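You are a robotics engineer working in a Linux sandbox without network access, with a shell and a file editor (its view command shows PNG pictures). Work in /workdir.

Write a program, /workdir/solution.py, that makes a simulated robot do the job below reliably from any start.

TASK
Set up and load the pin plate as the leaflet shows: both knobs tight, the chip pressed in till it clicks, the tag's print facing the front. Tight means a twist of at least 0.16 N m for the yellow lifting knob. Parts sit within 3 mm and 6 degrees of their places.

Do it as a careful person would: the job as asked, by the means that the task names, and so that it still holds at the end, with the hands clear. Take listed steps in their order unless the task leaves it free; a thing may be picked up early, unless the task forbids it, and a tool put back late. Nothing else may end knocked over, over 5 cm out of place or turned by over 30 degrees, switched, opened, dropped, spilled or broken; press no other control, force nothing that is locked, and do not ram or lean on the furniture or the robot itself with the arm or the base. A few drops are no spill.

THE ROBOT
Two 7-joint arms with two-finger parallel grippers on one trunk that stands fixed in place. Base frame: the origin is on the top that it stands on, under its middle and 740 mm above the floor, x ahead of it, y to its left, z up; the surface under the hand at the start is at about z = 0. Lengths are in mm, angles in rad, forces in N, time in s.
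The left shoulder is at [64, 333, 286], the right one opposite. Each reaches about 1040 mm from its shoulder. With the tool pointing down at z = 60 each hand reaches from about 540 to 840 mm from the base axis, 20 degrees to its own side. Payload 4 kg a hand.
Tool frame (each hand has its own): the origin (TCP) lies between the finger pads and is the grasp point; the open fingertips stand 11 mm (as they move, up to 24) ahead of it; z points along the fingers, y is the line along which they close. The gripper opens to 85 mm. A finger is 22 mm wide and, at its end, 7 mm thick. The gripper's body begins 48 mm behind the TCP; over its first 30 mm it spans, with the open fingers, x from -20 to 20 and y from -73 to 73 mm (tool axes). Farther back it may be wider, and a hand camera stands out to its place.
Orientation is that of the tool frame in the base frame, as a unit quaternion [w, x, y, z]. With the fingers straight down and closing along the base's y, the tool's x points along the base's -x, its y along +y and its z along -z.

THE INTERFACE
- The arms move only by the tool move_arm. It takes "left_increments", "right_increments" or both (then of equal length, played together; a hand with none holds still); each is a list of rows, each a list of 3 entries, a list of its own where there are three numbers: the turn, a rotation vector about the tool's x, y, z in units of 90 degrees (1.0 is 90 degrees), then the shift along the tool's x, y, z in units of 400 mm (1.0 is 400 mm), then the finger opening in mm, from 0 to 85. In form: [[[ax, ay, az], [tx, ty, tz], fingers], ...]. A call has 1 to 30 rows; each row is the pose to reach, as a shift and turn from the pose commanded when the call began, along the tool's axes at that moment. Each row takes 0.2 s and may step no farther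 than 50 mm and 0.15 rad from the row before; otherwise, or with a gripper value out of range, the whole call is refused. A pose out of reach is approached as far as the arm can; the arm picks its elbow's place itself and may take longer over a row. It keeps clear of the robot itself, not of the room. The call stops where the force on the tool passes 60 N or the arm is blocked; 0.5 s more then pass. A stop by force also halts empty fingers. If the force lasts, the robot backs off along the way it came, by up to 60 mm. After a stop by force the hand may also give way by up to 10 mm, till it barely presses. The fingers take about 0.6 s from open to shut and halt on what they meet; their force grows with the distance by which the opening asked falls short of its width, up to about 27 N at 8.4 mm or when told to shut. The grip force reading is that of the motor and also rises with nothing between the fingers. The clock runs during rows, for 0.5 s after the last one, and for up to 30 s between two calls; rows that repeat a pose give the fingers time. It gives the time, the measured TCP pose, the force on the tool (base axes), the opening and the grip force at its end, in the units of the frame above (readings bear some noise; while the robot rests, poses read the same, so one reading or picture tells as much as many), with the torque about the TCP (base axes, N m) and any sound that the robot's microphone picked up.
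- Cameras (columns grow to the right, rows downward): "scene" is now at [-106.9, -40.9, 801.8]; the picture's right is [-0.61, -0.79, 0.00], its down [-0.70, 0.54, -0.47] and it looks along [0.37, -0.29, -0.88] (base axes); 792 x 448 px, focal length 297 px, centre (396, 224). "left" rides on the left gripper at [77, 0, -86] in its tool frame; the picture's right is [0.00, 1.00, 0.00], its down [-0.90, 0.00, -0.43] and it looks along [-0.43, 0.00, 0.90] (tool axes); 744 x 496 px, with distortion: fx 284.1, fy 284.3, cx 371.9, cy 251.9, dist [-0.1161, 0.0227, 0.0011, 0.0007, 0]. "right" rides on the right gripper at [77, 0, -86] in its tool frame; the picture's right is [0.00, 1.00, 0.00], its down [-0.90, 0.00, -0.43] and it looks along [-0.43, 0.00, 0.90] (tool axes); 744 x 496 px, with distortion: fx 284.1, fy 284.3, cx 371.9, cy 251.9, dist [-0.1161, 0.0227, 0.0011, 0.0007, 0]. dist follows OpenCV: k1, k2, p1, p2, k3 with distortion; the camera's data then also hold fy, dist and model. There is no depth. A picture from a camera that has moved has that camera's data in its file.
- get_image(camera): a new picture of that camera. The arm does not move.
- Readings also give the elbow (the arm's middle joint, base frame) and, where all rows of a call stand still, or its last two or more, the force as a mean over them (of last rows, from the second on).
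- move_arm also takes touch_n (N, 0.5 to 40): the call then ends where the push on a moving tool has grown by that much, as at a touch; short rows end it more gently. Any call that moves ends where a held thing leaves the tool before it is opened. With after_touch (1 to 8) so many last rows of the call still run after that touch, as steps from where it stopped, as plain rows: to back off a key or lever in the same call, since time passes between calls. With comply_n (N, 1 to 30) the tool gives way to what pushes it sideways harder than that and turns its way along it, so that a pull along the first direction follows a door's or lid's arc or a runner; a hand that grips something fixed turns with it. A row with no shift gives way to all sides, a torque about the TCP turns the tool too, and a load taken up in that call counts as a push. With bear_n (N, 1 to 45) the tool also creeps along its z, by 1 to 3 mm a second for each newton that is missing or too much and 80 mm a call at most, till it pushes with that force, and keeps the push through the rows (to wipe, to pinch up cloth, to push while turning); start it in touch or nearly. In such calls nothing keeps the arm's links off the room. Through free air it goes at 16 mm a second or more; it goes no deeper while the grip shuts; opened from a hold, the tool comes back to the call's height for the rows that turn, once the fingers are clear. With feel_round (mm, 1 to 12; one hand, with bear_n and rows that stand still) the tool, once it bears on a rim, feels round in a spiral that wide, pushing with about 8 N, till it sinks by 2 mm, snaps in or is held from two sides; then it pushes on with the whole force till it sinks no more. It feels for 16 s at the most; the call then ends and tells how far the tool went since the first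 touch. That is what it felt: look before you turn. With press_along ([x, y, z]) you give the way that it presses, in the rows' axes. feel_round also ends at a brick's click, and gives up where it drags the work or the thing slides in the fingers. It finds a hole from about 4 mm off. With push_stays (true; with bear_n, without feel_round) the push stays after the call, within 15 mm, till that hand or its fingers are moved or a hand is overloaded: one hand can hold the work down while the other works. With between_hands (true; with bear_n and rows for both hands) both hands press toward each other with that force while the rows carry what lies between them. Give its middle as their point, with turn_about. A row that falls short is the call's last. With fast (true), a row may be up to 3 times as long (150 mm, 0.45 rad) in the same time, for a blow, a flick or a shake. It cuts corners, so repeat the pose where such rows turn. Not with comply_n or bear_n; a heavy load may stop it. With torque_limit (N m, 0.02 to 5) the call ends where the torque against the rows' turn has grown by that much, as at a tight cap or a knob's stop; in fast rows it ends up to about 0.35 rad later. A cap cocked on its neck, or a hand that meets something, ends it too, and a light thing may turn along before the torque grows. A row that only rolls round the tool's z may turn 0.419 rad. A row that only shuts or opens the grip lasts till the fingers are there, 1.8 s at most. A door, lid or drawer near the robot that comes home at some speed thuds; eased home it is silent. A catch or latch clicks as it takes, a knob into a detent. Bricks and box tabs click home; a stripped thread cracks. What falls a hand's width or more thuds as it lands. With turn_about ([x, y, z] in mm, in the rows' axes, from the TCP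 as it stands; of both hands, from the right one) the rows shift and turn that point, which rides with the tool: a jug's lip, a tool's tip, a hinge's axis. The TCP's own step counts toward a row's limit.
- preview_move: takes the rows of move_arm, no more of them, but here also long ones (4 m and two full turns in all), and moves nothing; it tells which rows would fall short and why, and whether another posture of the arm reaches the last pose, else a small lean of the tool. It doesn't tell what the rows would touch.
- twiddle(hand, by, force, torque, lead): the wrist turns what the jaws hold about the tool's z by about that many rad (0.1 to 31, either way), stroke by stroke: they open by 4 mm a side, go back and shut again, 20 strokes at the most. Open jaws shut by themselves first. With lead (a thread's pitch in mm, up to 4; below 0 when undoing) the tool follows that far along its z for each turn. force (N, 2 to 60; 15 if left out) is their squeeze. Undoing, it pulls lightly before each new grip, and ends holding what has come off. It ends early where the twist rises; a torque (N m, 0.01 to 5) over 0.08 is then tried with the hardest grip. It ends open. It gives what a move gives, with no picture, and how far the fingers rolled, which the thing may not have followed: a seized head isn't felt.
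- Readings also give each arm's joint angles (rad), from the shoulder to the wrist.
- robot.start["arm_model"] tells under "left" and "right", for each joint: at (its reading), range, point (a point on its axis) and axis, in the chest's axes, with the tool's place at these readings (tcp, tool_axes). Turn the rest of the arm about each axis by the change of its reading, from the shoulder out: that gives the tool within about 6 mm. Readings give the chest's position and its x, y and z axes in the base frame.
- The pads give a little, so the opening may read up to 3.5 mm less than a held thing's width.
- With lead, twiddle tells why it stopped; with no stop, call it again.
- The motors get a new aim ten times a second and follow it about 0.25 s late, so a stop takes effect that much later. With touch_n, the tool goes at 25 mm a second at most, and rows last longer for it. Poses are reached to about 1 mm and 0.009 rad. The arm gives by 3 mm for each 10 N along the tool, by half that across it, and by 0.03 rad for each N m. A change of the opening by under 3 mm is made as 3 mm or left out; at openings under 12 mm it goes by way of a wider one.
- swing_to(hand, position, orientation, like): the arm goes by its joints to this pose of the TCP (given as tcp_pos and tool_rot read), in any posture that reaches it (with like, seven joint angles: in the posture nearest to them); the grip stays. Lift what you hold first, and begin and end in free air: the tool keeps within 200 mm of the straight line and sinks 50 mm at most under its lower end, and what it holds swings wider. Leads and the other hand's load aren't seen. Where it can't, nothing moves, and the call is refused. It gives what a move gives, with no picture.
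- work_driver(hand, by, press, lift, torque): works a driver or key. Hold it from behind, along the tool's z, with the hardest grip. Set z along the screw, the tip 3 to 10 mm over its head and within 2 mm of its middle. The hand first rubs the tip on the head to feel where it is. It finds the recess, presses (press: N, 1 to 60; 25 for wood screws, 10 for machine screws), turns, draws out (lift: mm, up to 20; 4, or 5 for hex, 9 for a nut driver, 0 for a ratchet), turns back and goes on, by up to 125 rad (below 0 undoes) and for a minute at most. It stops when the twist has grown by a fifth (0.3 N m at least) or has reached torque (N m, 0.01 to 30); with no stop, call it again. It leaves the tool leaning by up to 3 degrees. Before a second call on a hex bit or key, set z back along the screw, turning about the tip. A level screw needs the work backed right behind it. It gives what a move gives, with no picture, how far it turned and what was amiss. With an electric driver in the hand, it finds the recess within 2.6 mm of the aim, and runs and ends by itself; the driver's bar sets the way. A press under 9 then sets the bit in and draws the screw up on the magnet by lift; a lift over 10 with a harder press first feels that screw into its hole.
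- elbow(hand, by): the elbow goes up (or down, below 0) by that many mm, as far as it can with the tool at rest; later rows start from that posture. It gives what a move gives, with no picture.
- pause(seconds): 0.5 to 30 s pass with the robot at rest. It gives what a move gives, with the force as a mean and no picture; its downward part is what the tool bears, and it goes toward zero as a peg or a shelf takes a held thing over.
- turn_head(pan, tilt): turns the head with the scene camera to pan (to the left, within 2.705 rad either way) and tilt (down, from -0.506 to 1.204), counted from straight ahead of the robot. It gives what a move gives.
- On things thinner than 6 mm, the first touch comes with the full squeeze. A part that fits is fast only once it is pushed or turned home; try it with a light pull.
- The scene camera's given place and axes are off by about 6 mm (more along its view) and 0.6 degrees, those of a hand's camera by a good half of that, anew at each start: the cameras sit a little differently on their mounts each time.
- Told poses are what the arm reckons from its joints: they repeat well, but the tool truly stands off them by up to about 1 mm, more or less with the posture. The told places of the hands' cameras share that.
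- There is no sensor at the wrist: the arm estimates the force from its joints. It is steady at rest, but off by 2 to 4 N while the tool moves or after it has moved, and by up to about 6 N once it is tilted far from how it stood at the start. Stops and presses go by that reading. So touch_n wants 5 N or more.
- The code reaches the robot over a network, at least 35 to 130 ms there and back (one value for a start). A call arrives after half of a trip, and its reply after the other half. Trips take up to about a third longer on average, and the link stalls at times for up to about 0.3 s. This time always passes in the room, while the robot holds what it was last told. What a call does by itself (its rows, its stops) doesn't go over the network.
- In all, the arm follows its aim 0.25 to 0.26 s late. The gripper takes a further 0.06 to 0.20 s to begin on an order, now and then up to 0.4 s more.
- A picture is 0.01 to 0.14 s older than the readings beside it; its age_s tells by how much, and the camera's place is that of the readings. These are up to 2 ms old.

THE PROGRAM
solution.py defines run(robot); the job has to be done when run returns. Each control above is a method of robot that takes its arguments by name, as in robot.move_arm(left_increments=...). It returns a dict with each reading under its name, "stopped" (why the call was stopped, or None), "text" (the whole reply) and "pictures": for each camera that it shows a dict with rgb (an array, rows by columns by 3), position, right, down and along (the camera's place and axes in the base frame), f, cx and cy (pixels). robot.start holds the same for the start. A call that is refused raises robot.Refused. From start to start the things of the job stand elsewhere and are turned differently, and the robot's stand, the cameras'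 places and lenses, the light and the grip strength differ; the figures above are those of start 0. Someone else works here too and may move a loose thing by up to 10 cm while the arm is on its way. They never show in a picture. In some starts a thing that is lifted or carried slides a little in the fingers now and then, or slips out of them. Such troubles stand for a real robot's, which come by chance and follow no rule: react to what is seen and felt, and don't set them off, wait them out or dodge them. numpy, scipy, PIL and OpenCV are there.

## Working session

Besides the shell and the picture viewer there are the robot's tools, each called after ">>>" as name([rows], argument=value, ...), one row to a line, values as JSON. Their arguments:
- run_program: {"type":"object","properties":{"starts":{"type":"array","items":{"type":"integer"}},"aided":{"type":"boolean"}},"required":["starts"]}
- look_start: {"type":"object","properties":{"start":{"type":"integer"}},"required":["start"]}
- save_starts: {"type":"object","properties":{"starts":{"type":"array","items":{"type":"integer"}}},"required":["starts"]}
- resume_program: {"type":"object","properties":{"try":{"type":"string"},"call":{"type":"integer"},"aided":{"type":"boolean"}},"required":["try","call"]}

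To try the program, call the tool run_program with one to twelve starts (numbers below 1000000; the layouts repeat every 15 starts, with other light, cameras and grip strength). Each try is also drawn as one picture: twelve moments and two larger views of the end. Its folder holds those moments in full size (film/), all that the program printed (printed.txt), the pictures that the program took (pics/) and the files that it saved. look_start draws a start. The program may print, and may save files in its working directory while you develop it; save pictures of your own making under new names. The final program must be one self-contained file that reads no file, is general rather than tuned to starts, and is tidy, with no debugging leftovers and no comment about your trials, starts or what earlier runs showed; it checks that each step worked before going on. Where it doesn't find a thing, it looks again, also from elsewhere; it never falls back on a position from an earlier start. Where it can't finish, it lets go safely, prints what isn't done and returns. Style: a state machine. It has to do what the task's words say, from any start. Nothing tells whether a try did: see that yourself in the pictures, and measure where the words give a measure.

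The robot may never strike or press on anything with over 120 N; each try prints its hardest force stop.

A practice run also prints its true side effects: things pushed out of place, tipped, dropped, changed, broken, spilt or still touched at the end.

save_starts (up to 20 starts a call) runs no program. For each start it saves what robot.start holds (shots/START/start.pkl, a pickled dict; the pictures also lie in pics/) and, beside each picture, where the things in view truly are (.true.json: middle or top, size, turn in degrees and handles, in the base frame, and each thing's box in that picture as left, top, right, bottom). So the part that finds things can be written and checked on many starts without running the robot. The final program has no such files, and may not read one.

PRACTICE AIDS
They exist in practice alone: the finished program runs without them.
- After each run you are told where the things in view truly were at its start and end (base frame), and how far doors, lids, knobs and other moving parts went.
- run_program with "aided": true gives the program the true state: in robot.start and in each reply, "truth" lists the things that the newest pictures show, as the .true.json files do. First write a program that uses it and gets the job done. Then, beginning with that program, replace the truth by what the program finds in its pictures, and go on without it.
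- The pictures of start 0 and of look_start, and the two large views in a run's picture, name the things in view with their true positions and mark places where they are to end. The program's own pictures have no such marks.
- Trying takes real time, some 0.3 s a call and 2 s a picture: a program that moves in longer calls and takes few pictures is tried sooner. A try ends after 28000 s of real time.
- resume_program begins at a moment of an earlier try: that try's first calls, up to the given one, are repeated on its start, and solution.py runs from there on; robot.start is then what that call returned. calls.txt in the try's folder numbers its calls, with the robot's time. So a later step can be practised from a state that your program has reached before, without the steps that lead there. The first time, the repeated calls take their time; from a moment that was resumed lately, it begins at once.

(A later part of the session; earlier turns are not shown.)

```bash
cd /workdir; cat src/00_head.py src/05_job.py src/10_arm.py src/20_plan.py
```

```text
"""Sets up and loads the pin plate as the leaflet shows.

Order of work: twelve pins; tag, chip and both knobs; four billets.
Units are mm, rad, N and s, in the base frame unless a name says otherwise.
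"""
import copy
import itertools
from contextlib import contextmanager
from dataclasses import dataclass, field
from functools import cached_property

import cv2
import numpy as np
from scipy.ndimage import gaussian_filter, label, map_coordinates, maximum_filter
from scipy.optimize import least_squares
from scipy.spatial.transform import Rotation

SIDES = ("right", "left")
UP = np.array([0.0, 0.0, 1.0])


class Setback(Exception):
    """A step did not work out; the state machine looks again and retries."""


# ---------------------------------------------------------------- geometry

def vec(*values):
    return np.array(values, float)


def norm(v):
    return np.linalg.norm(v, axis=-1)


def unit(v):
    return v / np.maximum(norm(v), 1e-9)[..., None]


def wrap(angle):
    return (angle + np.pi) % (2 * np.pi) - np.pi


def turn(rotvec):
    return Rotation.from_rotvec(rotvec).as_matrix()


def turn_of(matrix):
    return Rotation.from_matrix(matrix).as_rotvec()


def about(axis, angle):
    """Rotation matrices about the y (1) or z (2) axis, for an array of angles."""
    angle = np.asarray(angle, float)
    i, j = (axis + 1) % 3, (axis + 2) % 3
    m = np.zeros(angle.shape + (3, 3))
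    m[..., axis, axis] = 1
    m[..., i, i] = m[..., j, j] = np.cos(angle)
    m[..., j, i] = np.sin(angle)
    m[..., i, j] = -np.sin(angle)
    return m


def level(angle):
    """The level unit vector with this compass angle."""
    return np.stack([np.cos(angle), np.sin(angle), np.zeros_like(angle)], -1)


def tool_axes(heading, lean):
    """A tool with level jaws. Its camera stands out toward `heading`, and its
    fingers point that way by `lean` from straight down."""
    return about(2, heading) @ about(1, -np.asarray(lean)) @ np.diag([1.0, -1.0, -1.0])


# ------------------------------------------------- the job, from the leaflet

@dataclass(frozen=True)
class Kind:
    """A kind of part. Its profile lists (height, radius) from foot to head; the tag's radius
    is half its thickness. The fingers take it between the two heights of `body`."""
    name: str
    profile: tuple
    body: tuple

    @property
    def radius(self):
        return max(radius for _, radius in self.profile)

    @property
    def length(self):
        return self.profile[-1][0]


PIN = Kind("pin", ((0, 4.0), (12, 4.0), (12, 6.0), (36, 6.0), (42, 3.0)), (12, 36))
TAG = Kind("tag", ((0, 1.5), (48, 1.5)), (0, 48))
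CHIP = Kind("chip", ((0, 12.0), (20, 12.0)), (0, 20))
KNOB = Kind("knob", ((0, 8.0), (8, 8.0), (8, 14.6), (30, 14.6)), (8, 30))
BRASS = Kind("brass billet", ((0, 16.0), (60, 16.0)), (0, 60))
ALUMINIUM = Kind("aluminium billet", ((0, 22.0), (60, 22.0)), (0, 60))
BILLETS = (BRASS, ALUMINIUM)
KINDS = (*BILLETS, KNOB, CHIP, TAG, PIN)

PIN_SHANK = 12.0
TAG_WIDTH = 50.0

WORK_AREA = vec(-150, -960), vec(430, 200)

# The plate's frame has its origin under the plate's middle and x toward the word FRONT.
PLATE_HALF, PLATE_TOP = vec(95, 160), 20.0
RACK_HALF, RACK_TOP = vec(75, 34), 16.0
RACKS = (vec(30, -260), vec(30, 260))
RACK_HOLES = [rack + vec(x, y) for rack in RACKS for x in (-16, 20, 56) for y in (-18, 18)]
RACK_SLOT, RACK_SLOT_FLOOR = vec(-30, -260), 3.0
HOLE_RADIUS = 4.2
STUDS, STUD_TOP = (vec(0, -130), vec(0, 130)), 28.0
POCKET, POCKET_FLOOR = vec(66, 128), 12.5
SLOT, SLOT_FLOOR = vec(-68, -122), 7.0
NESTS = ((vec(-46, 52), BRASS), (vec(-46, -52), ALUMINIUM), (vec(46, 52), ALUMINIUM), (vec(46, -52), BRASS))


def nest_holes(middle, billet):
    """The three holes whose pins hold this kind of billet."""
    first = np.pi if billet is BRASS else 0.0
    reach = billet.radius + PIN.radius + 0.7
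    return [middle + reach * level(first + k * 2 * np.pi / 3)[:2] for k in range(3)]


PLATE_HOLES = np.array([(*hole, PLATE_TOP) for middle, _ in NESTS for kind in BILLETS for hole in nest_holes(middle, kind)])


@dataclass
class Plate:
    """Where the plate is, with the racks that are bolted down beside it."""
    origin: np.ndarray
    yaw: float

    def at(self, local, z):
        local = np.asarray(local, float)
        flat = local @ about(2, self.yaw)[:2, :2].T
        return self.origin + np.concatenate([flat, np.broadcast_to(z, local.shape[:-1])[..., None]], -1)

    def local(self, point):
        return (np.asarray(point)[..., :2] - self.origin[:2]) @ about(2, self.yaw)[:2, :2]

    def floor(self, point):
        """The height of whatever fixed surface is under a point."""
        local = self.local(point)
        z = np.where((np.abs(local) < PLATE_HALF).all(-1), PLATE_TOP, 0.0)
        for rack in RACKS:
            z = np.where((np.abs(local - rack) < RACK_HALF).all(-1), RACK_TOP, z)
        return z + self.origin[2]

    def hides(self, points, eye):
        """Whether the bench, a rack or the plate is in the way from each point to `eye`."""
        hidden = np.zeros(points.shape[:-1], bool)
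        for top in self.origin[2] + vec(0, RACK_TOP, PLATE_TOP):
            below = points[..., 2] < top - 2
            sight = eye - points[below]
            hidden[below] |= self.floor(eye - sight * (eye[2] - top) / sight[:, 2:]) >= top
        return hidden


@dataclass(eq=False)
class Part:
    """A part: the middle of its foot, and its axes. Its z runs from foot to head; a tag's x is out of its print."""
    kind: Kind
    foot: np.ndarray
    frame: np.ndarray = field(default_factory=lambda: np.eye(3))

    @property
    def axis(self):
        return self.frame[:, 2]

    @property
    def middle(self):
        return self.foot + self.axis * self.kind.length / 2

    @property
    def head(self):
        return self.foot + self.axis * self.kind.length

    @property
    def upright(self):
        return self.axis[2] > 0.9

    @property
    def on_end(self):
        return abs(self.axis[2]) > 0.9

    @property
    def lying(self):
        return abs(self.frame[2, 0]) > 0.7 if self.kind is TAG else not self.on_end

    @property
    def tilt(self):
        """How far it is from standing or lying squarely."""
        return np.arccos(min(np.abs(self.frame[2]).max(), 1))

    @property
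    def leaning(self):
        return self.tilt > 0.06

    @property
    def span(self):
        """The heights of its lowest and its highest point."""
        x, y, z = np.abs(self.frame[2])
        across = x * TAG.radius + y * TAG_WIDTH / 2 if self.kind is TAG else np.hypot(x, y) * self.kind.radius
        return self.middle[2] + vec(-1, 1) * (across + z * self.kind.length / 2)

    def put(self, place):
        self.foot, self.frame = place.foot, place.frame

    def moved(self, shift, spin=np.zeros(3)):
        """The part shifted, and turned about its middle."""
        return centred(self.kind, self.middle + shift, turn(spin) @ self.frame)

    def contains(self, points, margin=0.0):
        x, y, z = np.moveaxis((points - self.foot) @ self.frame, -1, 0)
        radius = np.interp(z, *zip(*self.kind.profile)) + margin
        within = (np.abs(x) < radius) & (np.abs(y) < TAG_WIDTH / 2 + margin) if self.kind is TAG else np.hypot(x, y) < radius
        return within & (z > -margin) & (z < self.kind.length + margin)

    def balls(self):
        """Balls (x, y, z, radius) that cover it."""
        kind = self.kind
        across, radius = ((-20, -10, 0, 10, 20), 7.0) if kind is TAG else ((0,), 1.15 * kind.radius)
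        heights = np.linspace(0.55 * radius, kind.length - 0.55 * radius, int(kind.length / radius) + 1)
        return np.array([(*(self.foot + self.frame @ vec(0, y, z)), radius) for y in across for z in heights])

    def block(self, obstacles):
        kind = self.kind
        if kind is TAG:
            obstacles.box(self.middle, (2, TAG_WIDTH / 2, kind.length / 2), self.frame)
        elif self.on_end and not self.leaning:
            obstacles.post(self.middle, kind.radius, self.middle[2] + kind.length / 2)
        else:
            obstacles.box(self.middle, (kind.radius, kind.radius, kind.length / 2), self.frame)


def centred(kind, middle, frame):
    return Part(kind, middle - frame[:, 2] * kind.length / 2, frame)


@dataclass(eq=False)
class Goal:
    """A place for a part. The fingertips stay above `ground` there. A part that has yet to be
    pressed or screwed home stands `proud` of its place. Step 0 is only a halt on the way."""
    step: int
    place: Part
    ground: float
    proud: float = 0.0
    part: Part = None
    done: bool = False

    @property
    def entry(self):
        return self.place.moved(self.proud * UP)

    @property
    def depth(self):
        return self.ground - self.place.span[0]

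    @property
    def screwed(self):
        return self.place.kind is KNOB and self.step > 0


def standing(kind, plate, local, z):
    return Part(kind, plate.at(local, z), about(2, plate.yaw))


def leaflet_goals(plate):
    top, pin_foot = plate.origin[2] + PLATE_TOP, PLATE_TOP - PIN_SHANK
    goals = [Goal(1, standing(PIN, plate, hole, pin_foot), top) for nest in NESTS for hole in nest_holes(*nest)]
    goals += [Goal(2, standing(TAG, plate, SLOT, SLOT_FLOOR), top)]
    goals += [Goal(2, standing(CHIP, plate, POCKET, POCKET_FLOOR), top, 6.0)]
    goals += [Goal(2, standing(KNOB, plate, stud, PLATE_TOP), top + 8, STUD_TOP - PLATE_TOP) for stud in STUDS]
    goals += [Goal(3, standing(kind, plate, middle, PLATE_TOP), top - PIN_SHANK + PIN.length) for middle, kind in NESTS]
    return goals


def rack_places(plate):
    top = plate.origin[2] + RACK_TOP
    places = [Goal(0, standing(PIN, plate, hole, RACK_TOP - PIN_SHANK), top) for hole in RACK_HOLES]
    return places + [Goal(0, standing(TAG, plate, RACK_SLOT, RACK_SLOT_FLOOR), top)]


# -------------------------------------------------------------- kinematics

class Arm:
    """Forward and inverse kinematics of one arm, for arrays of postures."""

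    AXES = (2, 1, 2, 1, 2, 1, 2)
    FLANGE = np.diag([-1.0, -1.0, 1.0])

    def __init__(self, start, side):
        model = start["arm_model"][side]
        points = np.array(model["point"] + [model["tcp"]], float)
        axes = unit(np.array(model["axis"], float))
        for i, angle in enumerate(model["at"]):
            back = turn(-axes[i] * angle)
            points[i + 1:] = (points[i + 1:] - points[i]) @ back.T + points[i]
            axes[i + 1:] = axes[i + 1:] @ back.T
        points += start["chest position"]
        self.sign = np.round(axes[:, 1] + axes[:, 2])
        self.limits = np.array(model["range"], float)
        self.root = points[0]
        self.links = np.diff(points, axis=0)
        self.shoulder = vec(*points[0, :2], points[1, 2])
        self.upper, self.fore, self.hand = np.diff(points[[1, 3, 5, 7], 2])

    def forward(self, q):
        """The seven joints' places and the TCP (..., 8, 3), and the tool's axes."""
        angles = np.asarray(q) * self.sign
        frame = np.eye(3)
        points = [np.broadcast_to(self.root, angles.shape[:-1] + (3,))]
        for i, axis in enumerate(self.AXES):
            frame = frame @ about(axis, angles[..., i])
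            points.append(points[-1] + frame @ self.links[i])
        return np.stack(points, -2), frame @ self.FLANGE

    @staticmethod
    def _zyz(m, flip):
        return (np.arctan2(flip * m[..., 1, 2], flip * m[..., 0, 2]),
                flip * np.arccos(np.clip(m[..., 2, 2], -1, 1)),
                np.arctan2(flip * m[..., 2, 1], -flip * m[..., 2, 0]))

    def inverse(self, pos, axes, style):
        """Postures for tool poses, and whether each reaches its pose. A style
        is (swivel of the elbow, sign of joint 2, sign of joint 6)."""
        swivel, shoulder_flip, wrist_flip = np.moveaxis(np.asarray(style), -1, 0)
        wrist = pos - self.hand * axes[..., 2]
        aim = wrist
        for _ in range(3):
            ahead, span = unit(aim - self.shoulder), norm(aim - self.shoulder)
            cosine = (span ** 2 - self.upper ** 2 - self.fore ** 2) / (2 * self.upper * self.fore)
            bend = np.arccos(np.clip(cosine, -1, 1))
            rise = np.arctan2(self.fore * np.sin(bend), self.upper + self.fore * np.cos(bend))
            across = unit(np.cross(UP, ahead))
            over = np.cross(ahead, across)
            c, s = np.cos(swivel)[..., None], np.sin(swivel)[..., None]
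            y = c * across - s * over
            z = np.cos(rise)[..., None] * ahead + np.sin(rise)[..., None] * (c * over + s * across)
            upper = np.stack([np.cross(y, z), y, z], -1)
            rest = np.swapaxes(upper @ about(1, bend), -1, -2) @ axes @ self.FLANGE
            q = np.stack(self._zyz(upper, shoulder_flip) + (bend,) + self._zyz(rest, wrist_flip), -1)
            q = q * self.sign
            miss = pos - self.forward(q)[0][..., 7, :]
            aim = aim + miss
        return q, norm(miss) < 2.0

    def rolled(self, q, angle):
        """Postures with the tool rolled about its own z."""
        return q + np.eye(7)[6] * self.sign[6] * angle

    def slack(self, q):
        """How far each joint is from its nearer end."""
        return np.minimum(q - self.limits[:, 0], self.limits[:, 1] - q)

    def balls(self, q):
        """Balls that cover the moving links: (..., n, 3) middles, and their radii."""
        p = self.forward(q)[0]
        spans = ((1, 3, (0.3, 0.45, 0.6, 0.75, 0.9, 1.0), 56), (3, 5, (0.2, 0.4, 0.6, 0.8, 1.0), 50),
                 (5, 6, (0.25, 0.5, 0.75), 42))
        middles = [p[..., a, :] * (1 - t) + p[..., b, :] * t for a, b, ts, _ in spans for t in ts]
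        return np.stack(middles, -2), np.array([r for _, _, ts, r in spans for _ in ts], float)


def fingertip(opening):
    """How far the fingertips stand ahead of the TCP at an opening."""
    link = 57.0
    return 24.0 - link + np.sqrt(link ** 2 - max(opening / 2 - 6.0, 0.0) ** 2)


def hand_balls(opening):
    """Balls (x, y, z, radius) that cover the gripper and its cameras, in the tool frame."""
    tip, half = fingertip(opening), opening / 2
    knee = vec(53 + 0.12 * opening, -68 - 0.28 * opening)
    balls = []
    for s in (-1, 1):
        balls += [(x, s * (half + 3.5), tip - back, 3.9) for x in (-7.7, 7.7) for back in (3.3, 12, 21, 30)]
        balls += [(0, s * (half + 8), tip - back, 6.5) for back in (12, 23, 34)]
        for x in (-9, 9):
            balls += [(x, s * (half + out), tip - 46, 10) for out in (8, 22)] + [(x, s * (half / 2 + 10), tip / 2 - 52, 11)]
            for t in (0.5, 1.0):
                y, z = vec(half + 24, tip - 50) * (1 - t) + knee * t
                balls.append((x, s * y, z, 12))
        balls += [(0, s * 12, -68, 20), (0, s * 22, -92, 23), (83, s * 8, -103, 22), (62, s * 26, -160, 25)]
    balls += [(0, 0, z, 39) for z in (-132, -165)] + [(55, 0, -120, 14), (-41, 0, -92, 16), (-41, 0, -114, 16)]
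    return np.array(balls, float)


def carry(balls, pos, axes):
    """The middles of tool-frame balls at tool poses: (..., n, 3)."""
    return pos[..., None, :] + balls[:, :3] @ np.swapaxes(axes, -1, -2)


class Obstacles:
    """Upright cylinders, boxes and capsules that the arm has to stay out of."""

    def __init__(self):
        self.posts, self.boxes, self.capsules = [], [], []

    def post(self, place, radius, top):
        self.posts.append((place[0], place[1], radius, top))

    def box(self, middle, half, axes):
        self.boxes.append((np.asarray(middle, float), np.asarray(half, float), axes))

    def capsule(self, a, b, radius):
        self.capsules.append((np.asarray(a, float), np.asarray(b, float), radius))

    def gap(self, middles, radii):
        """The least distance from each set of balls (..., n, 3) to anything."""
        gap = np.full(middles.shape[:-1], 1e3)
        if self.posts:
            posts = np.array(self.posts)
            low = middles[..., 2] - radii < posts[:, 3].max() + 30
            p = middles[low][:, None, :]
            out = np.hypot(p[..., 0] - posts[:, 0], p[..., 1] - posts[:, 1]) - posts[:, 2]
            over = p[..., 2] - posts[:, 3]
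            d = np.hypot(np.maximum(out, 0), np.maximum(over, 0)) + np.minimum(np.maximum(out, over), 0)
            gap[low] = np.minimum(gap[low], d.min(-1))
        for middle, half, axes in self.boxes:
            out = np.abs((middles - middle) @ axes) - half
            gap = np.minimum(gap, norm(np.maximum(out, 0)) + np.minimum(out.max(-1), 0))
        for a, b, radius in self.capsules:
            gap = np.minimum(gap, segment_gap(middles, a, b) - radius)
        return (gap - radii).min(-1)


def segment_gap(points, a, b):
    """Distance from points to the segment a-b."""
    t = np.clip(((points - a) * (b - a)).sum(-1) / np.maximum(((b - a) ** 2).sum(-1), 1e-9), 0, 1)
    return norm(points - a - t[..., None] * (b - a))


# ---------------------------------------------------------------- planning

# The robot keeps its hands this far from each arm's column, and reckons with a bulge at the back of the wrist.
COLUMN_RADIUS = 61.0
LINK_RADIUS = 60.0
WRIST_BULGE = np.array([(-47.0, 0, -145, 20)])
# Close to the right arm's base there is work that needs the elbow fully bent.
LEAST_SLACK = vec(0.04, 0.04, 0.04, 0.0, 0.04, 0.04, 0.04)
# A load is carried low and over the bench: the TCP stays between these corners.
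CARRY_SPACE = vec(-110, -860, 0), vec(385, 170, 210)
STYLES = np.array([(swivel, s2, s6) for swivel in np.radians([-50, -32, -16, 0, 16, 32, 50])
                   for s2 in (1, -1) for s6 in (1, -1)])


class Planner:
    """Chooses postures and clear joint paths for one arm, in a given state of the room."""

    def __init__(self, arm, columns, fixtures, things, travel_height):
        self.arm, self.columns, self.fixtures, self.things, self.travel_height = arm, columns, fixtures, things, travel_height
        self.random = np.random.default_rng(0)

    def hand_gap(self, pos, axes, balls):
        balls = np.r_[balls, WRIST_BULGE]
        middles = carry(balls, pos, axes)
        return np.minimum(self.things.gap(middles, balls[:, 3]), self.columns.gap(middles, balls[:, 3]))

    def fits(self, pos, axes, balls):
        """Whether the hand touches nothing at these poses."""
        return (self.hand_gap(pos, axes, balls) > 0.5) & (self.fixtures.gap(carry(balls, pos, axes), balls[:, 3]) > 0.3)

    def solid(self, points):
        return np.min([each.gap(points[..., None, :], 0.0) for each in (self.columns, self.fixtures, self.things)], 0) < 0

    def link_gap(self, q):
        middles, radii = self.arm.balls(q)
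        joints, axes = self.arm.forward(q)
        gap = np.minimum(self.things.gap(middles, radii), self.fixtures.gap(middles, radii))
        gap = np.minimum(gap, self.columns.gap(middles[..., 7:, :], radii[7:]))
        rough = np.array([(0, 0, -20, 45), (0, 45, -75, 30), (0, -45, -75, 30), (83, 0, -103, 26), (62, 0, -160, 45)])
        own = segment_gap(carry(rough, joints[..., 7, :], axes), joints[..., 1:2, :], joints[..., 3:4, :])
        return np.minimum(gap, (own - rough[:, 3] - LINK_RADIUS).min(-1))

    def postures(self, pos, axes, balls, rise=0.0, roll=0.0):
        """Ways to hold the tool at any of the poses given, to `roll` it there, and to lift it straight
        up by `rise`. Gives each way's cost, the index of its pose, and its posture at the top."""
        heights = np.linspace(0, rise, 3 if rise else 1)
        gaps = [self.hand_gap(pos + h * UP, axes, balls) for h in np.linspace(0, rise, 6 if rise else 1)]
        gaps += [self.hand_gap(pos, axes @ about(2, angle), balls) - 5 for angle in np.linspace(0, roll, 13 if roll else 0)]
        gap = np.min(gaps, 0)
        free = (gap > 0.5) & self.fits(pos, axes, balls)
        pose, style = (grid.ravel() for grid in np.meshgrid(np.flatnonzero(free), np.arange(len(STYLES))))
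        cost = 0.12 * np.maximum(12 - gap[pose], 0) + 0.5 * np.abs(STYLES[style, 0]) + 0.2 * (STYLES[style, 2] < 0)
        q = below = np.zeros((0, 7))
        for h in heights:
            if not len(pose):
                return cost, pose, q[:0]
            q, good = self.arm.inverse(pos[pose] + h * UP, axes[pose], STYLES[style])
            slack = np.minimum(self.arm.slack(q), self.arm.slack(self.arm.rolled(q, roll)))
            good &= (slack > LEAST_SLACK).all(-1) & (q[:, 3] > 0.25) & (np.abs(q[:, 2]) < 1.9) & (np.abs(q[:, 5]) > 0.12)
            if h:
                good &= np.abs(q - below).max(-1) < 0.7
            pose, style, cost, q, slack = pose[good], style[good], cost[good], q[good], slack[good]
            links = self.link_gap(q)
            strain = (np.interp(slack, (0, 0.05, 0.3), (4, 0.75, 0)).sum(-1) + 3 * np.maximum(0.45 - np.abs(q[:, 5]), 0)
                      + 2 * np.maximum(0.7 - q[:, 3], 0) + 0.03 * np.maximum(30 - links, 0))
            good = links > 3
            pose, style, cost, q = pose[good], style[good], (cost + strain / len(heights))[good], q[good]
            below = q
        return cost, pose, q

    def _room(self, q, balls, loaded):
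        joints, axes = self.arm.forward(q)
        pos = joints[..., 7, :]
        height = (carry(balls, pos, axes)[..., 2] - balls[:, 3]).min(-1)
        inside = np.minimum(pos - CARRY_SPACE[0], CARRY_SPACE[1] - pos).min(-1) + (0 if loaded else 1e3)
        return np.stack([self.hand_gap(pos, axes, balls), self.link_gap(q), height - self.travel_height + 12, inside + 12], -1)

    def path(self, start, goal, balls, loaded):
        """Postures to pass through, so that each straight joint move between them is clear, or None.
        Branches of clear moves grow from both ends till two of them meet."""
        ends = self._room(np.array([start, goal]), balls, loaded)

        def clear(a, b):
            q = np.linspace(a, b, int(np.abs(b - a).max() / 0.06) + 3)
            need = np.full((len(q), 4), 12.0)
            for end, room in zip((start, goal), ends):
                need = np.minimum(need, room - 2 + 25 * np.abs(q - end).max(-1)[:, None])
            return (self._room(q, balls, loaded) >= need).all()

        if clear(start, goal):
            return [goal]
        low, high = self.arm.limits[:, 0] + 0.1, self.arm.limits[:, 1] - 0.1
        trees, ways = ([[start]], [[goal]]), []
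        for attempt in range(3000):
            own, other = trees[attempt % 2], trees[1 - attempt % 2]
            stray = self.random.normal(0, min(0.15 + attempt / 200, 0.9), 7) * vec(1, 0.7, 0.7, 0.9, 0.8, 0.8, 0.6)
            aim = np.clip(start + self.random.uniform(-0.1, 1.1) * (goal - start) + stray, low, high)
            branch = min(own, key=lambda branch: norm(branch[-1] - aim))
            via = branch[-1] + (aim - branch[-1]) * self.random.uniform(0.3, 1)
            if self._room(via[None], balls, loaded).min() < 16 or not clear(branch[-1], via):
                continue
            own.append(branch + [via])
            facing = min(other, key=lambda branch: norm(branch[-1] - via))
            if clear(via, facing[-1]):
                way = own[-1] + facing[::-1]
                ways.append(shortened(way if own is trees[0] else way[::-1], clear))
            if ways and len(ways) + attempt / 100 > 6:
                return min(ways, key=lambda way: (norm(np.diff(way, axis=0)) + 0.3).sum())[1:]
        return None


def shortened(way, clear):
    """A list of postures without those that a clear move can skip."""
    if len(way) < 3:
        return way
    farthest = next((i for i in range(len(way) - 1, 1, -1) if clear(way[0], way[i])), 1)
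    return way[:1] + shortened(way[farthest:], clear)


def travel_cost(a, b):
    change = np.abs(a - b)
    return 0.35 * change.max(-1) + 0.08 * change.sum(-1)
```

```bash
cd /workdir; cat src/60_job.py
```

```text
# ------------------------------------------------------- the state machine

MOST_SETBACKS, MOST_MOVES, MOST_DRAGS = 20, 70, 8
PITCH = 1.25
# Well over the 0.16 N m asked for, as the wrist's torque reading is rough.
TIGHT = 0.33
CHIP_PUSH = 25.0


class Job:
    """Each state is a method that returns the next state; a Setback leads to `recover`."""

    def __init__(self, robot):
        self.cell = Cell(robot)
        self.goals, self.stuck = [], []
        self.goal = self.move = self.station = self.focus = None
        self.held = False
        self.setbacks = self.fruitless = self.moves = self.drags = self.checked_step = 0

    def run(self):
        state = self.survey
        while state:
            try:
                state = state()
            except (Setback, ArithmeticError, LookupError, ValueError, cv2.error) as setback:
                print(f"{state.__name__}: {setback}")
                self.setbacks += 1
                self.fruitless += 1
                state = self.recover if self.setbacks <= MOST_SETBACKS + 2 else None
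        self.report()

    def report(self):
        for goal in self.goals:
            if not goal.done:
                x, y = self.cell.plate.local(goal.place.foot)
                print(f"Not done: the {goal.place.kind.name} at ({x:.0f}, {y:.0f}) on the plate.")
        if not self.goals:
            print("Nothing is done: the plate was not found.")
        elif all(goal.done for goal in self.goals):
            print("The pin plate is set up and loaded.")

    # ---- taking stock

    def survey(self):
        """Looks at everything afresh; after setbacks in a row, from other places."""
        cell = self.cell
        views = cell.look_around(60.0 * (self.fruitless > 1), self.focus)
        if not self.goals:
            root = cell.hands["right"].arm.root
            self.goals = sorted(leaflet_goals(cell.plate), key=lambda goal: (goal.step, norm(goal.place.foot - root)))
        loose, cell.parts, self.stuck = self.loose(), [], []
        for part in loose:
            found, score = fit_resting(part, views, cell.plate, 2)
            if score > CERTAIN and not part.upright:
                cell.parts.append(second_look(found, score, views, cell.plate))
        placed = [goal.place for goal in self.goals if goal.part]
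        for goal in self.goals:
            others = [place for place in placed if place is not goal.place]
            self._review(goal, [view for view in views if in_sight(goal.place.head, view.origin, others, 3)] or views)
        for rack in rack_places(cell.plate):
            score = fit_resting(rack.place, views, cell.plate, 1.5)[1]
            if score > SEEN and not self._taken(rack.place):
                self._note([second_look(rack.place, score, views, cell.plate)], views)
        for kind in KINDS:
            if self._missing(kind) > 0:
                self._note(search(kind, self._missing(kind), views, cell.plate, cell.bench, cell.parts), views)
        for kind in KINDS:
            if self._missing(kind) > 0 and self.fruitless:
                self._note(search_askew(kind, views, cell.plate, cell.bench, cell.parts), views)
        self.checked_step = min((goal.step for goal in self.goals if not goal.done), default=None)
        return self.choose if self.checked_step else self.leave

    def loose(self):
        return [part for part in self.cell.parts if not any(goal.part is part for goal in self.goals)]

    def _missing(self, kind):
        return sum(goal.place.kind is kind for goal in self.goals) - sum(part.kind is kind for part in self.cell.parts)

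    def _note(self, parts, views):
        self.cell.parts += [read_tag(part, views, self.cell.plate) if part.kind is TAG else part for part in parts]

    def _taken(self, place):
        return any(part.kind is place.kind and overlap(place, part) for part in self.cell.parts)

    def _sighting(self, goal, views):
        """The part at a goal, anywhere from proud of it to home, and its agreement."""
        shifts = np.diag([1.2, 1.2, goal.proud / 2])
        return fit(goal.place.moved(goal.proud / 2 * UP), views, self.cell.plate, shifts)

    def _review(self, goal, views):
        """Notes whether the views show the goal filled."""
        part, score = self._sighting(goal, views)
        coloured = share(views, self.cell.plate, part.head[None, None] - 3 * UP, COLOURS[part.kind]).max() > 0.4
        goal.part = None
        if (score > STAYED if goal.done else score > SEEN and coloured) and not self._taken(goal.place):
            self._note([second_look(part, score, views, self.cell.plate)], views)
            part = self.cell.parts[-1]
            if not part.leaning and norm(turn_of(part.frame.T @ goal.place.frame)) < 0.5:
                goal.part = part
        goal.done = goal.part is not None and (goal.done or not goal.proud)

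    def choose(self):
        """Takes up a goal of the earliest step that is not done, once a survey has confirmed the steps before."""
        self.station = None
        waiting = [goal for goal in self.goals if not goal.done]
        if not waiting or waiting[0].step > self.checked_step:
            return self.survey
        self.moves += 1
        if self.moves > MOST_MOVES:
            return self.leave
        waiting = [goal for goal in waiting if goal.step == waiting[0].step]
        for goal in waiting:
            if goal.part:
                self.goal = goal
                return self.press if goal.place.kind is CHIP else self.tighten
        self.cell.holds = {}
        self.move = next(filter(None, self._moves(waiting)), None)
        if not self.move:
            raise Setback(f"no {waiting[0].place.kind.name} is in sight and in reach")
        return self.fetch if isinstance(self.move, Transfer) else self.drag

    def _moves(self, waiting):
        """Tries to plan transfers and drags, the most wanted first. Parts that do not stand upright
        need the most room, so they lead. One that nothing helps has to wait for the next survey."""
        cell = self.cell
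        movable = [part for part in cell.parts if not any(goal.part is part and goal.proud for goal in self.goals)]
        easiest = {goal.place.kind: goal for goal in self.goals if not goal.done}
        for upright in (False, True):
            parts = [part for part in self.loose() if part.upright == upright and part.kind in easiest and part not in self.stuck]
            parts = [part for part in parts if not upright or easiest[part.kind] in waiting]
            yield from (cell.plan([part for part in parts if part.kind is goal.place.kind], goal) for goal in waiting)
            yield from (cell.relay(part, easiest[part.kind]) for part in parts)
            yield from (cell.drag(part) for part in parts if self.drags < MOST_DRAGS)
            yield from (cell.make_room(part, easiest[part.kind], movable) for part in parts)
            self.stuck += parts

    # ---- moving a part

    def fetch(self):
        """Closes in on the part with two looks, and grips it."""
        cell, transfer = self.cell, self.move
        self.station, hand, part = transfer.pick, transfer.pick.hand, transfer.part
        cell.arrive(transfer.pick, transfer.opening)
        views = [cell.picture(hand)]
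        pos, axes = self._sight_part(views, 7)
        tips = carry(hand_balls(transfer.opening), pos, axes)[:, 2].min() - 4
        hover = max((part.balls()[:, 2] + part.balls()[:, 3]).max() + 3 - tips, 15)
        hand.move(pos + hover * UP, axes)
        views.append(cell.picture(hand))
        pos, axes = self._sight_part(views, 3)
        hand.move(pos + hover * UP, axes)
        if hand.touch(pos, force=10) and hand.pos[2] > pos[2] + 2:
            raise Setback(f"the fingers met something at the {part.kind.name}")
        hand.grip(0)
        self._check_grip()
        self.held = True
        for goal in self.goals:
            if goal.part is part:
                goal.part, goal.done = None, False
        return self.lift

    def _sight_part(self, views, reach):
        """Finds the part again near where it was, and gives the tool pose that grips it."""
        transfer, plate = self.move, self.cell.plate
        others, middles = [other for other in self.cell.parts if other is not transfer.part], transfer.part.balls()[:, :3]
        views = [view for view in views if in_sight(middles, view.origin, others, 0).mean() > 0.3] or views[:1]
        views = [blanked(view, [other for other in others if not in_sight(middles, view.origin, [other], 2).all()], plate)
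                 for view in views]
        part, _ = fit_resting(transfer.part, views, plate, reach)
        if fit_resting(part, views[-1:], plate, 1)[1] < 0.9 * SEEN:
            raise Setback(f"the {part.kind.name} is not where it was")
        transfer.part.put(part)
        pos, axes = transfer.grasp.poses(part)
        nearest = np.einsum("nij,ij->n", axes, transfer.pick.axes).argmax()
        return pos[nearest], axes[nearest]

    def _check_grip(self):
        if not self.move.gripped:
            raise Setback(f"the jaws do not hold the {self.move.part.kind.name} as they should")

    def lift(self):
        hand = self.move.pick.hand
        pos = hand.aim[0]
        hand.move(pos + 16 * UP, step=6)
        hand.move(pos + self.move.pick.rise * UP)
        self._check_grip()
        return self.carry

    def carry(self):
        transfer = self.move
        self.station, hand = transfer.place, transfer.place.hand
        self.cell.go(hand, transfer.place.above, np.r_[hand_balls(hand.opening), transfer.grasp.part.balls()], transfer.part)
        self._check_grip()
        return self.seat

    def seat(self):
        """Lowers the part till it bears, and feels for the hole if it stands on the rim."""
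        transfer = self.move
        hand, goal = transfer.place.hand, transfer.goal
        aim = transfer.place.pos + self.cell.bias(hand, goal.place.middle) * (goal.step > 0)
        hand.heard = ""
        hand.move(aim + transfer.place.rise * UP, transfer.place.axes)
        hand.touch(aim - 8 * UP)
        self._check_grip()
        if goal.screwed:
            return self.thread
        if goal.proud:
            hand.push(CHIP_PUSH)
        elif goal.depth > 5 and not self._is_in(hand, aim, goal):
            hand.bear_down(12, 2, feel_round=4)
            if not self._is_in(hand, aim, goal):
                raise Setback(f"the {goal.place.kind.name} does not go in")
        return self.release

    @staticmethod
    def _is_in(hand, aim, goal):
        """Whether the part has entered its hole. A hand that stays high may stand on
        the rim, or the part has slid down in the jaws: then the hole holds it from the sides."""
        aside = 3 * hand.axes[:, 1]
        return hand.pos[2] - aim[2] < goal.depth - 6 or hand.follows(3 * UP, 3 * UP - aside, 3 * UP + aside) < 3.8

    def thread(self):
        """Starts the knob on its stud, and tries it with a light pull."""
        hand = self.move.place.hand
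        for sink in (1.5, 4.0):
            hand.roll(STROKE / 2, sink)
            if hand.follows(5 * UP) < 2:
                return self.release
            hand.roll(-STROKE / 2)
        raise Setback("the knob has not caught its thread")

    def release(self):
        """Lets go, and checks from above that the part stayed where it was put."""
        cell, transfer = self.cell, self.move
        hand, goal, part = transfer.place.hand, transfer.goal, transfer.part
        hand.grip(transfer.opening)
        self.held = False
        home = not goal.proud or part.kind is CHIP and "snap" in hand.heard
        part.put(goal.place if home else goal.entry)
        self._rise(hand, transfer.place)
        view = cell.anchor(cell.picture(hand))
        if goal.step:
            found, score = self._sighting(goal, [view])
        else:
            found, score = fit_resting(part, [view], cell.plate, 12)
            part.put(found)
        if score < STAYED:
            raise Setback(f"the {part.kind.name} did not stay where it was put")
        if goal.step:
            goal.part, goal.done = part, home
            self.fruitless, self.focus = 0, None
        return self.choose

    @staticmethod
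    def _rise(hand, station):
        hand.move(hand.aim[0] + 20 * UP, step=10)
        hand.move(station.pos + station.rise * UP)

    def _hover(self, stations, opening, point):
        """Brings an empty hand over the first of these stations at a point. Gives the hand, and where its TCP has to go."""
        if not stations:
            raise Setback("neither hand can get there")
        self.station = station = stations[0]
        self.cell.arrive(station, opening)
        aim = station.pos + self.cell.bias(station.hand, point)
        station.hand.move(aim + station.rise * UP, station.axes)
        return station.hand, aim

    def drag(self):
        """Drags a part that the jaws cannot get around into the open."""
        drag = self.move
        self.drags += 1
        hand, aim = self._hover([drag.station], 0, drag.part.middle)
        if not hand.touch(vec(*aim[:2], aim[2] - drag.part.span[1] + drag.part.middle[2]), force=6):
            raise Setback(f"the {drag.part.kind.name} is not where it was")
        hand.move(hand.aim[0] - 2 * UP)
        hand.move(hand.aim[0] + drag.shift, step=4)
        self.focus, self.station = hand.pos, None
        self._rise(hand, drag.station)
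        return self.survey

    # ---- making parts fast

    def press(self):
        """Presses the chip with the shut fingertips till it clicks. One that sinks
        to the pocket's floor without a click is upside down."""
        cell, goal = self.cell, self.goal
        hand, aim = self._hover(cell.tip_stations(goal.part, goal.place.head, 0, 0, TIP_LEANS), 0, goal.place.head)
        hand.heard = ""
        if not hand.touch(aim - 10 * UP, force=6):
            raise Setback("the chip is not in its pocket")
        hand.push(CHIP_PUSH)
        home = hand.pos[2] < aim[2] + 2.5
        self._rise(hand, self.station)
        if "snap" in hand.heard:
            goal.part.put(goal.place)
            goal.done = True
        else:
            goal.part.put(goal.place.moved(np.zeros(3), vec(0, np.pi, 0)) if home else goal.entry)
            goal.part = None
        return self.choose

    def tighten(self):
        """Runs the knob down stroke by stroke with a light grip, till it resists a firm one."""
        cell, goal = self.cell, self.goal
        opening = 2 * KNOB.radius + 12
        neck = vec(*goal.place.foot[:2], goal.ground + 3)
        hand, aim = self._hover(cell.tip_stations(goal.part, neck, 2 * KNOB.radius, opening, roll=STROKE), opening, goal.place.head)
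        if hand.touch(aim, force=10):
            raise Setback("the fingers met something at the knob")
        stroke = next((angle for angle in STROKE * vec(1, 0.75, 0.5, 0.25) if hand.can_roll(angle)), None)
        if stroke is None:
            raise Setback("the wrist cannot turn the knob")
        start, frame = hand.aim
        for count in range(int(2 * np.pi * (goal.proud / PITCH + 4) / stroke)):
            if self._resists(hand):
                goal.part.put(goal.place)
                goal.done = True
                break
            hand.grip(2 * KNOB.radius - 3)
            rest = stroke - turn_of(frame.T @ hand.aim[1])[2]
            hand.roll(rest, sink=PITCH * rest / (2 * np.pi))
            hand.grip(opening)
            # Each stroke starts at another part of the knob's lobes.
            hand.roll((count + 1) % 3 * np.pi / 12 - stroke, sink=hand.aim[0][2] - start[2])
        hand.grip(opening)
        self._rise(hand, self.station)
        if not goal.done:
            raise Setback("the knob does not get tight")
        return self.choose

    @staticmethod
    def _resists(hand):
        """Grips hard and turns by small steps: True if the twist is over TIGHT for two of them, or far over it."""
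        hand.grip(0)
        if abs(hand.opening - 2 * KNOB.radius) > 4:
            raise Setback("the jaws do not hold the knob")
        slack, twists = hand.twist, []
        for _ in range(5):
            hand.roll(0.02)
            twists.append(hand.twist - slack)
            if twists[-1] > 1.5 * TIGHT:
                return True
            if len(twists) > 1 and not TIGHT / 2 < min(twists[-2:]) < TIGHT:
                break
        return min(twists[-2:]) >= TIGHT

    # ---- when something has gone wrong, and at the end

    def recover(self):
        """Finds another way to set down what is still held. Else it lets go, and gets both hands up."""
        cell = self.cell
        if self.station:
            cell.shunned.append(self.station)
            self.focus, self.station = self.station.hand.pos, None
        if self.held:
            hand, self.held = self.move.pick.hand, False
            hand.grip(0)
            if hand.opening > 1 and self.setbacks <= MOST_SETBACKS and self._reroute():
                self.held = True
                return self.carry
            if hand.opening > 1:
                hand.touch(hand.aim[0] - min(hand.pos[2], 110) * UP)
        for hand in cell.hands.values():
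            if hand.asked < max(hand.opening - 1, 1):
                hand.grip(hand.opening + 8)
            self._get_up(hand, hand_balls(hand.opening))
        return self.survey if self.setbacks <= MOST_SETBACKS and self.fruitless < 8 else self.leave

    def _get_up(self, hand, balls):
        lowest = (carry(balls, hand.pos, hand.axes)[:, 2] - balls[:, 3]).min()
        if lowest < self.cell.travel_height:
            hand.move(hand.aim[0] + (self.cell.travel_height + 4 - lowest) * UP, step=10)

    def _reroute(self):
        """Gives the held part another way to its goal if this is its first setback, or else to a halt."""
        cell, transfer = self.cell, self.move
        hand, part, grasp = transfer.pick.hand, transfer.part, transfer.grasp
        transfer.setbacks += 1
        if transfer.setbacks > 4:
            return False
        goals = [transfer.goal] if transfer.setbacks == 1 and transfer.gripped else []
        goals += sorted([*cell.halts(part, True), *cell.halts(part, False)], key=lambda halt: halt.ground)
        cell.holds = {}
        transfer.opening += max(hand.opening - grasp.width, 0)
        grasp.width = hand.opening
        for goal in goals:
            places = cell.holding(hand, part, grasp, transfer.opening, goal.entry, goal.screwed * STROKE / 2)
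            if places:
                self._get_up(hand, np.r_[hand_balls(hand.opening), grasp.part.balls()])
                transfer.goal, transfer.place = goal, min(places, key=lambda place: place.cost_from(hand.joints))
                return True
        return False

    def leave(self):
        for hand in self.cell.hands.values():
            self.cell.park(hand)
        return None


def run(robot):
    Job(robot).run()
```

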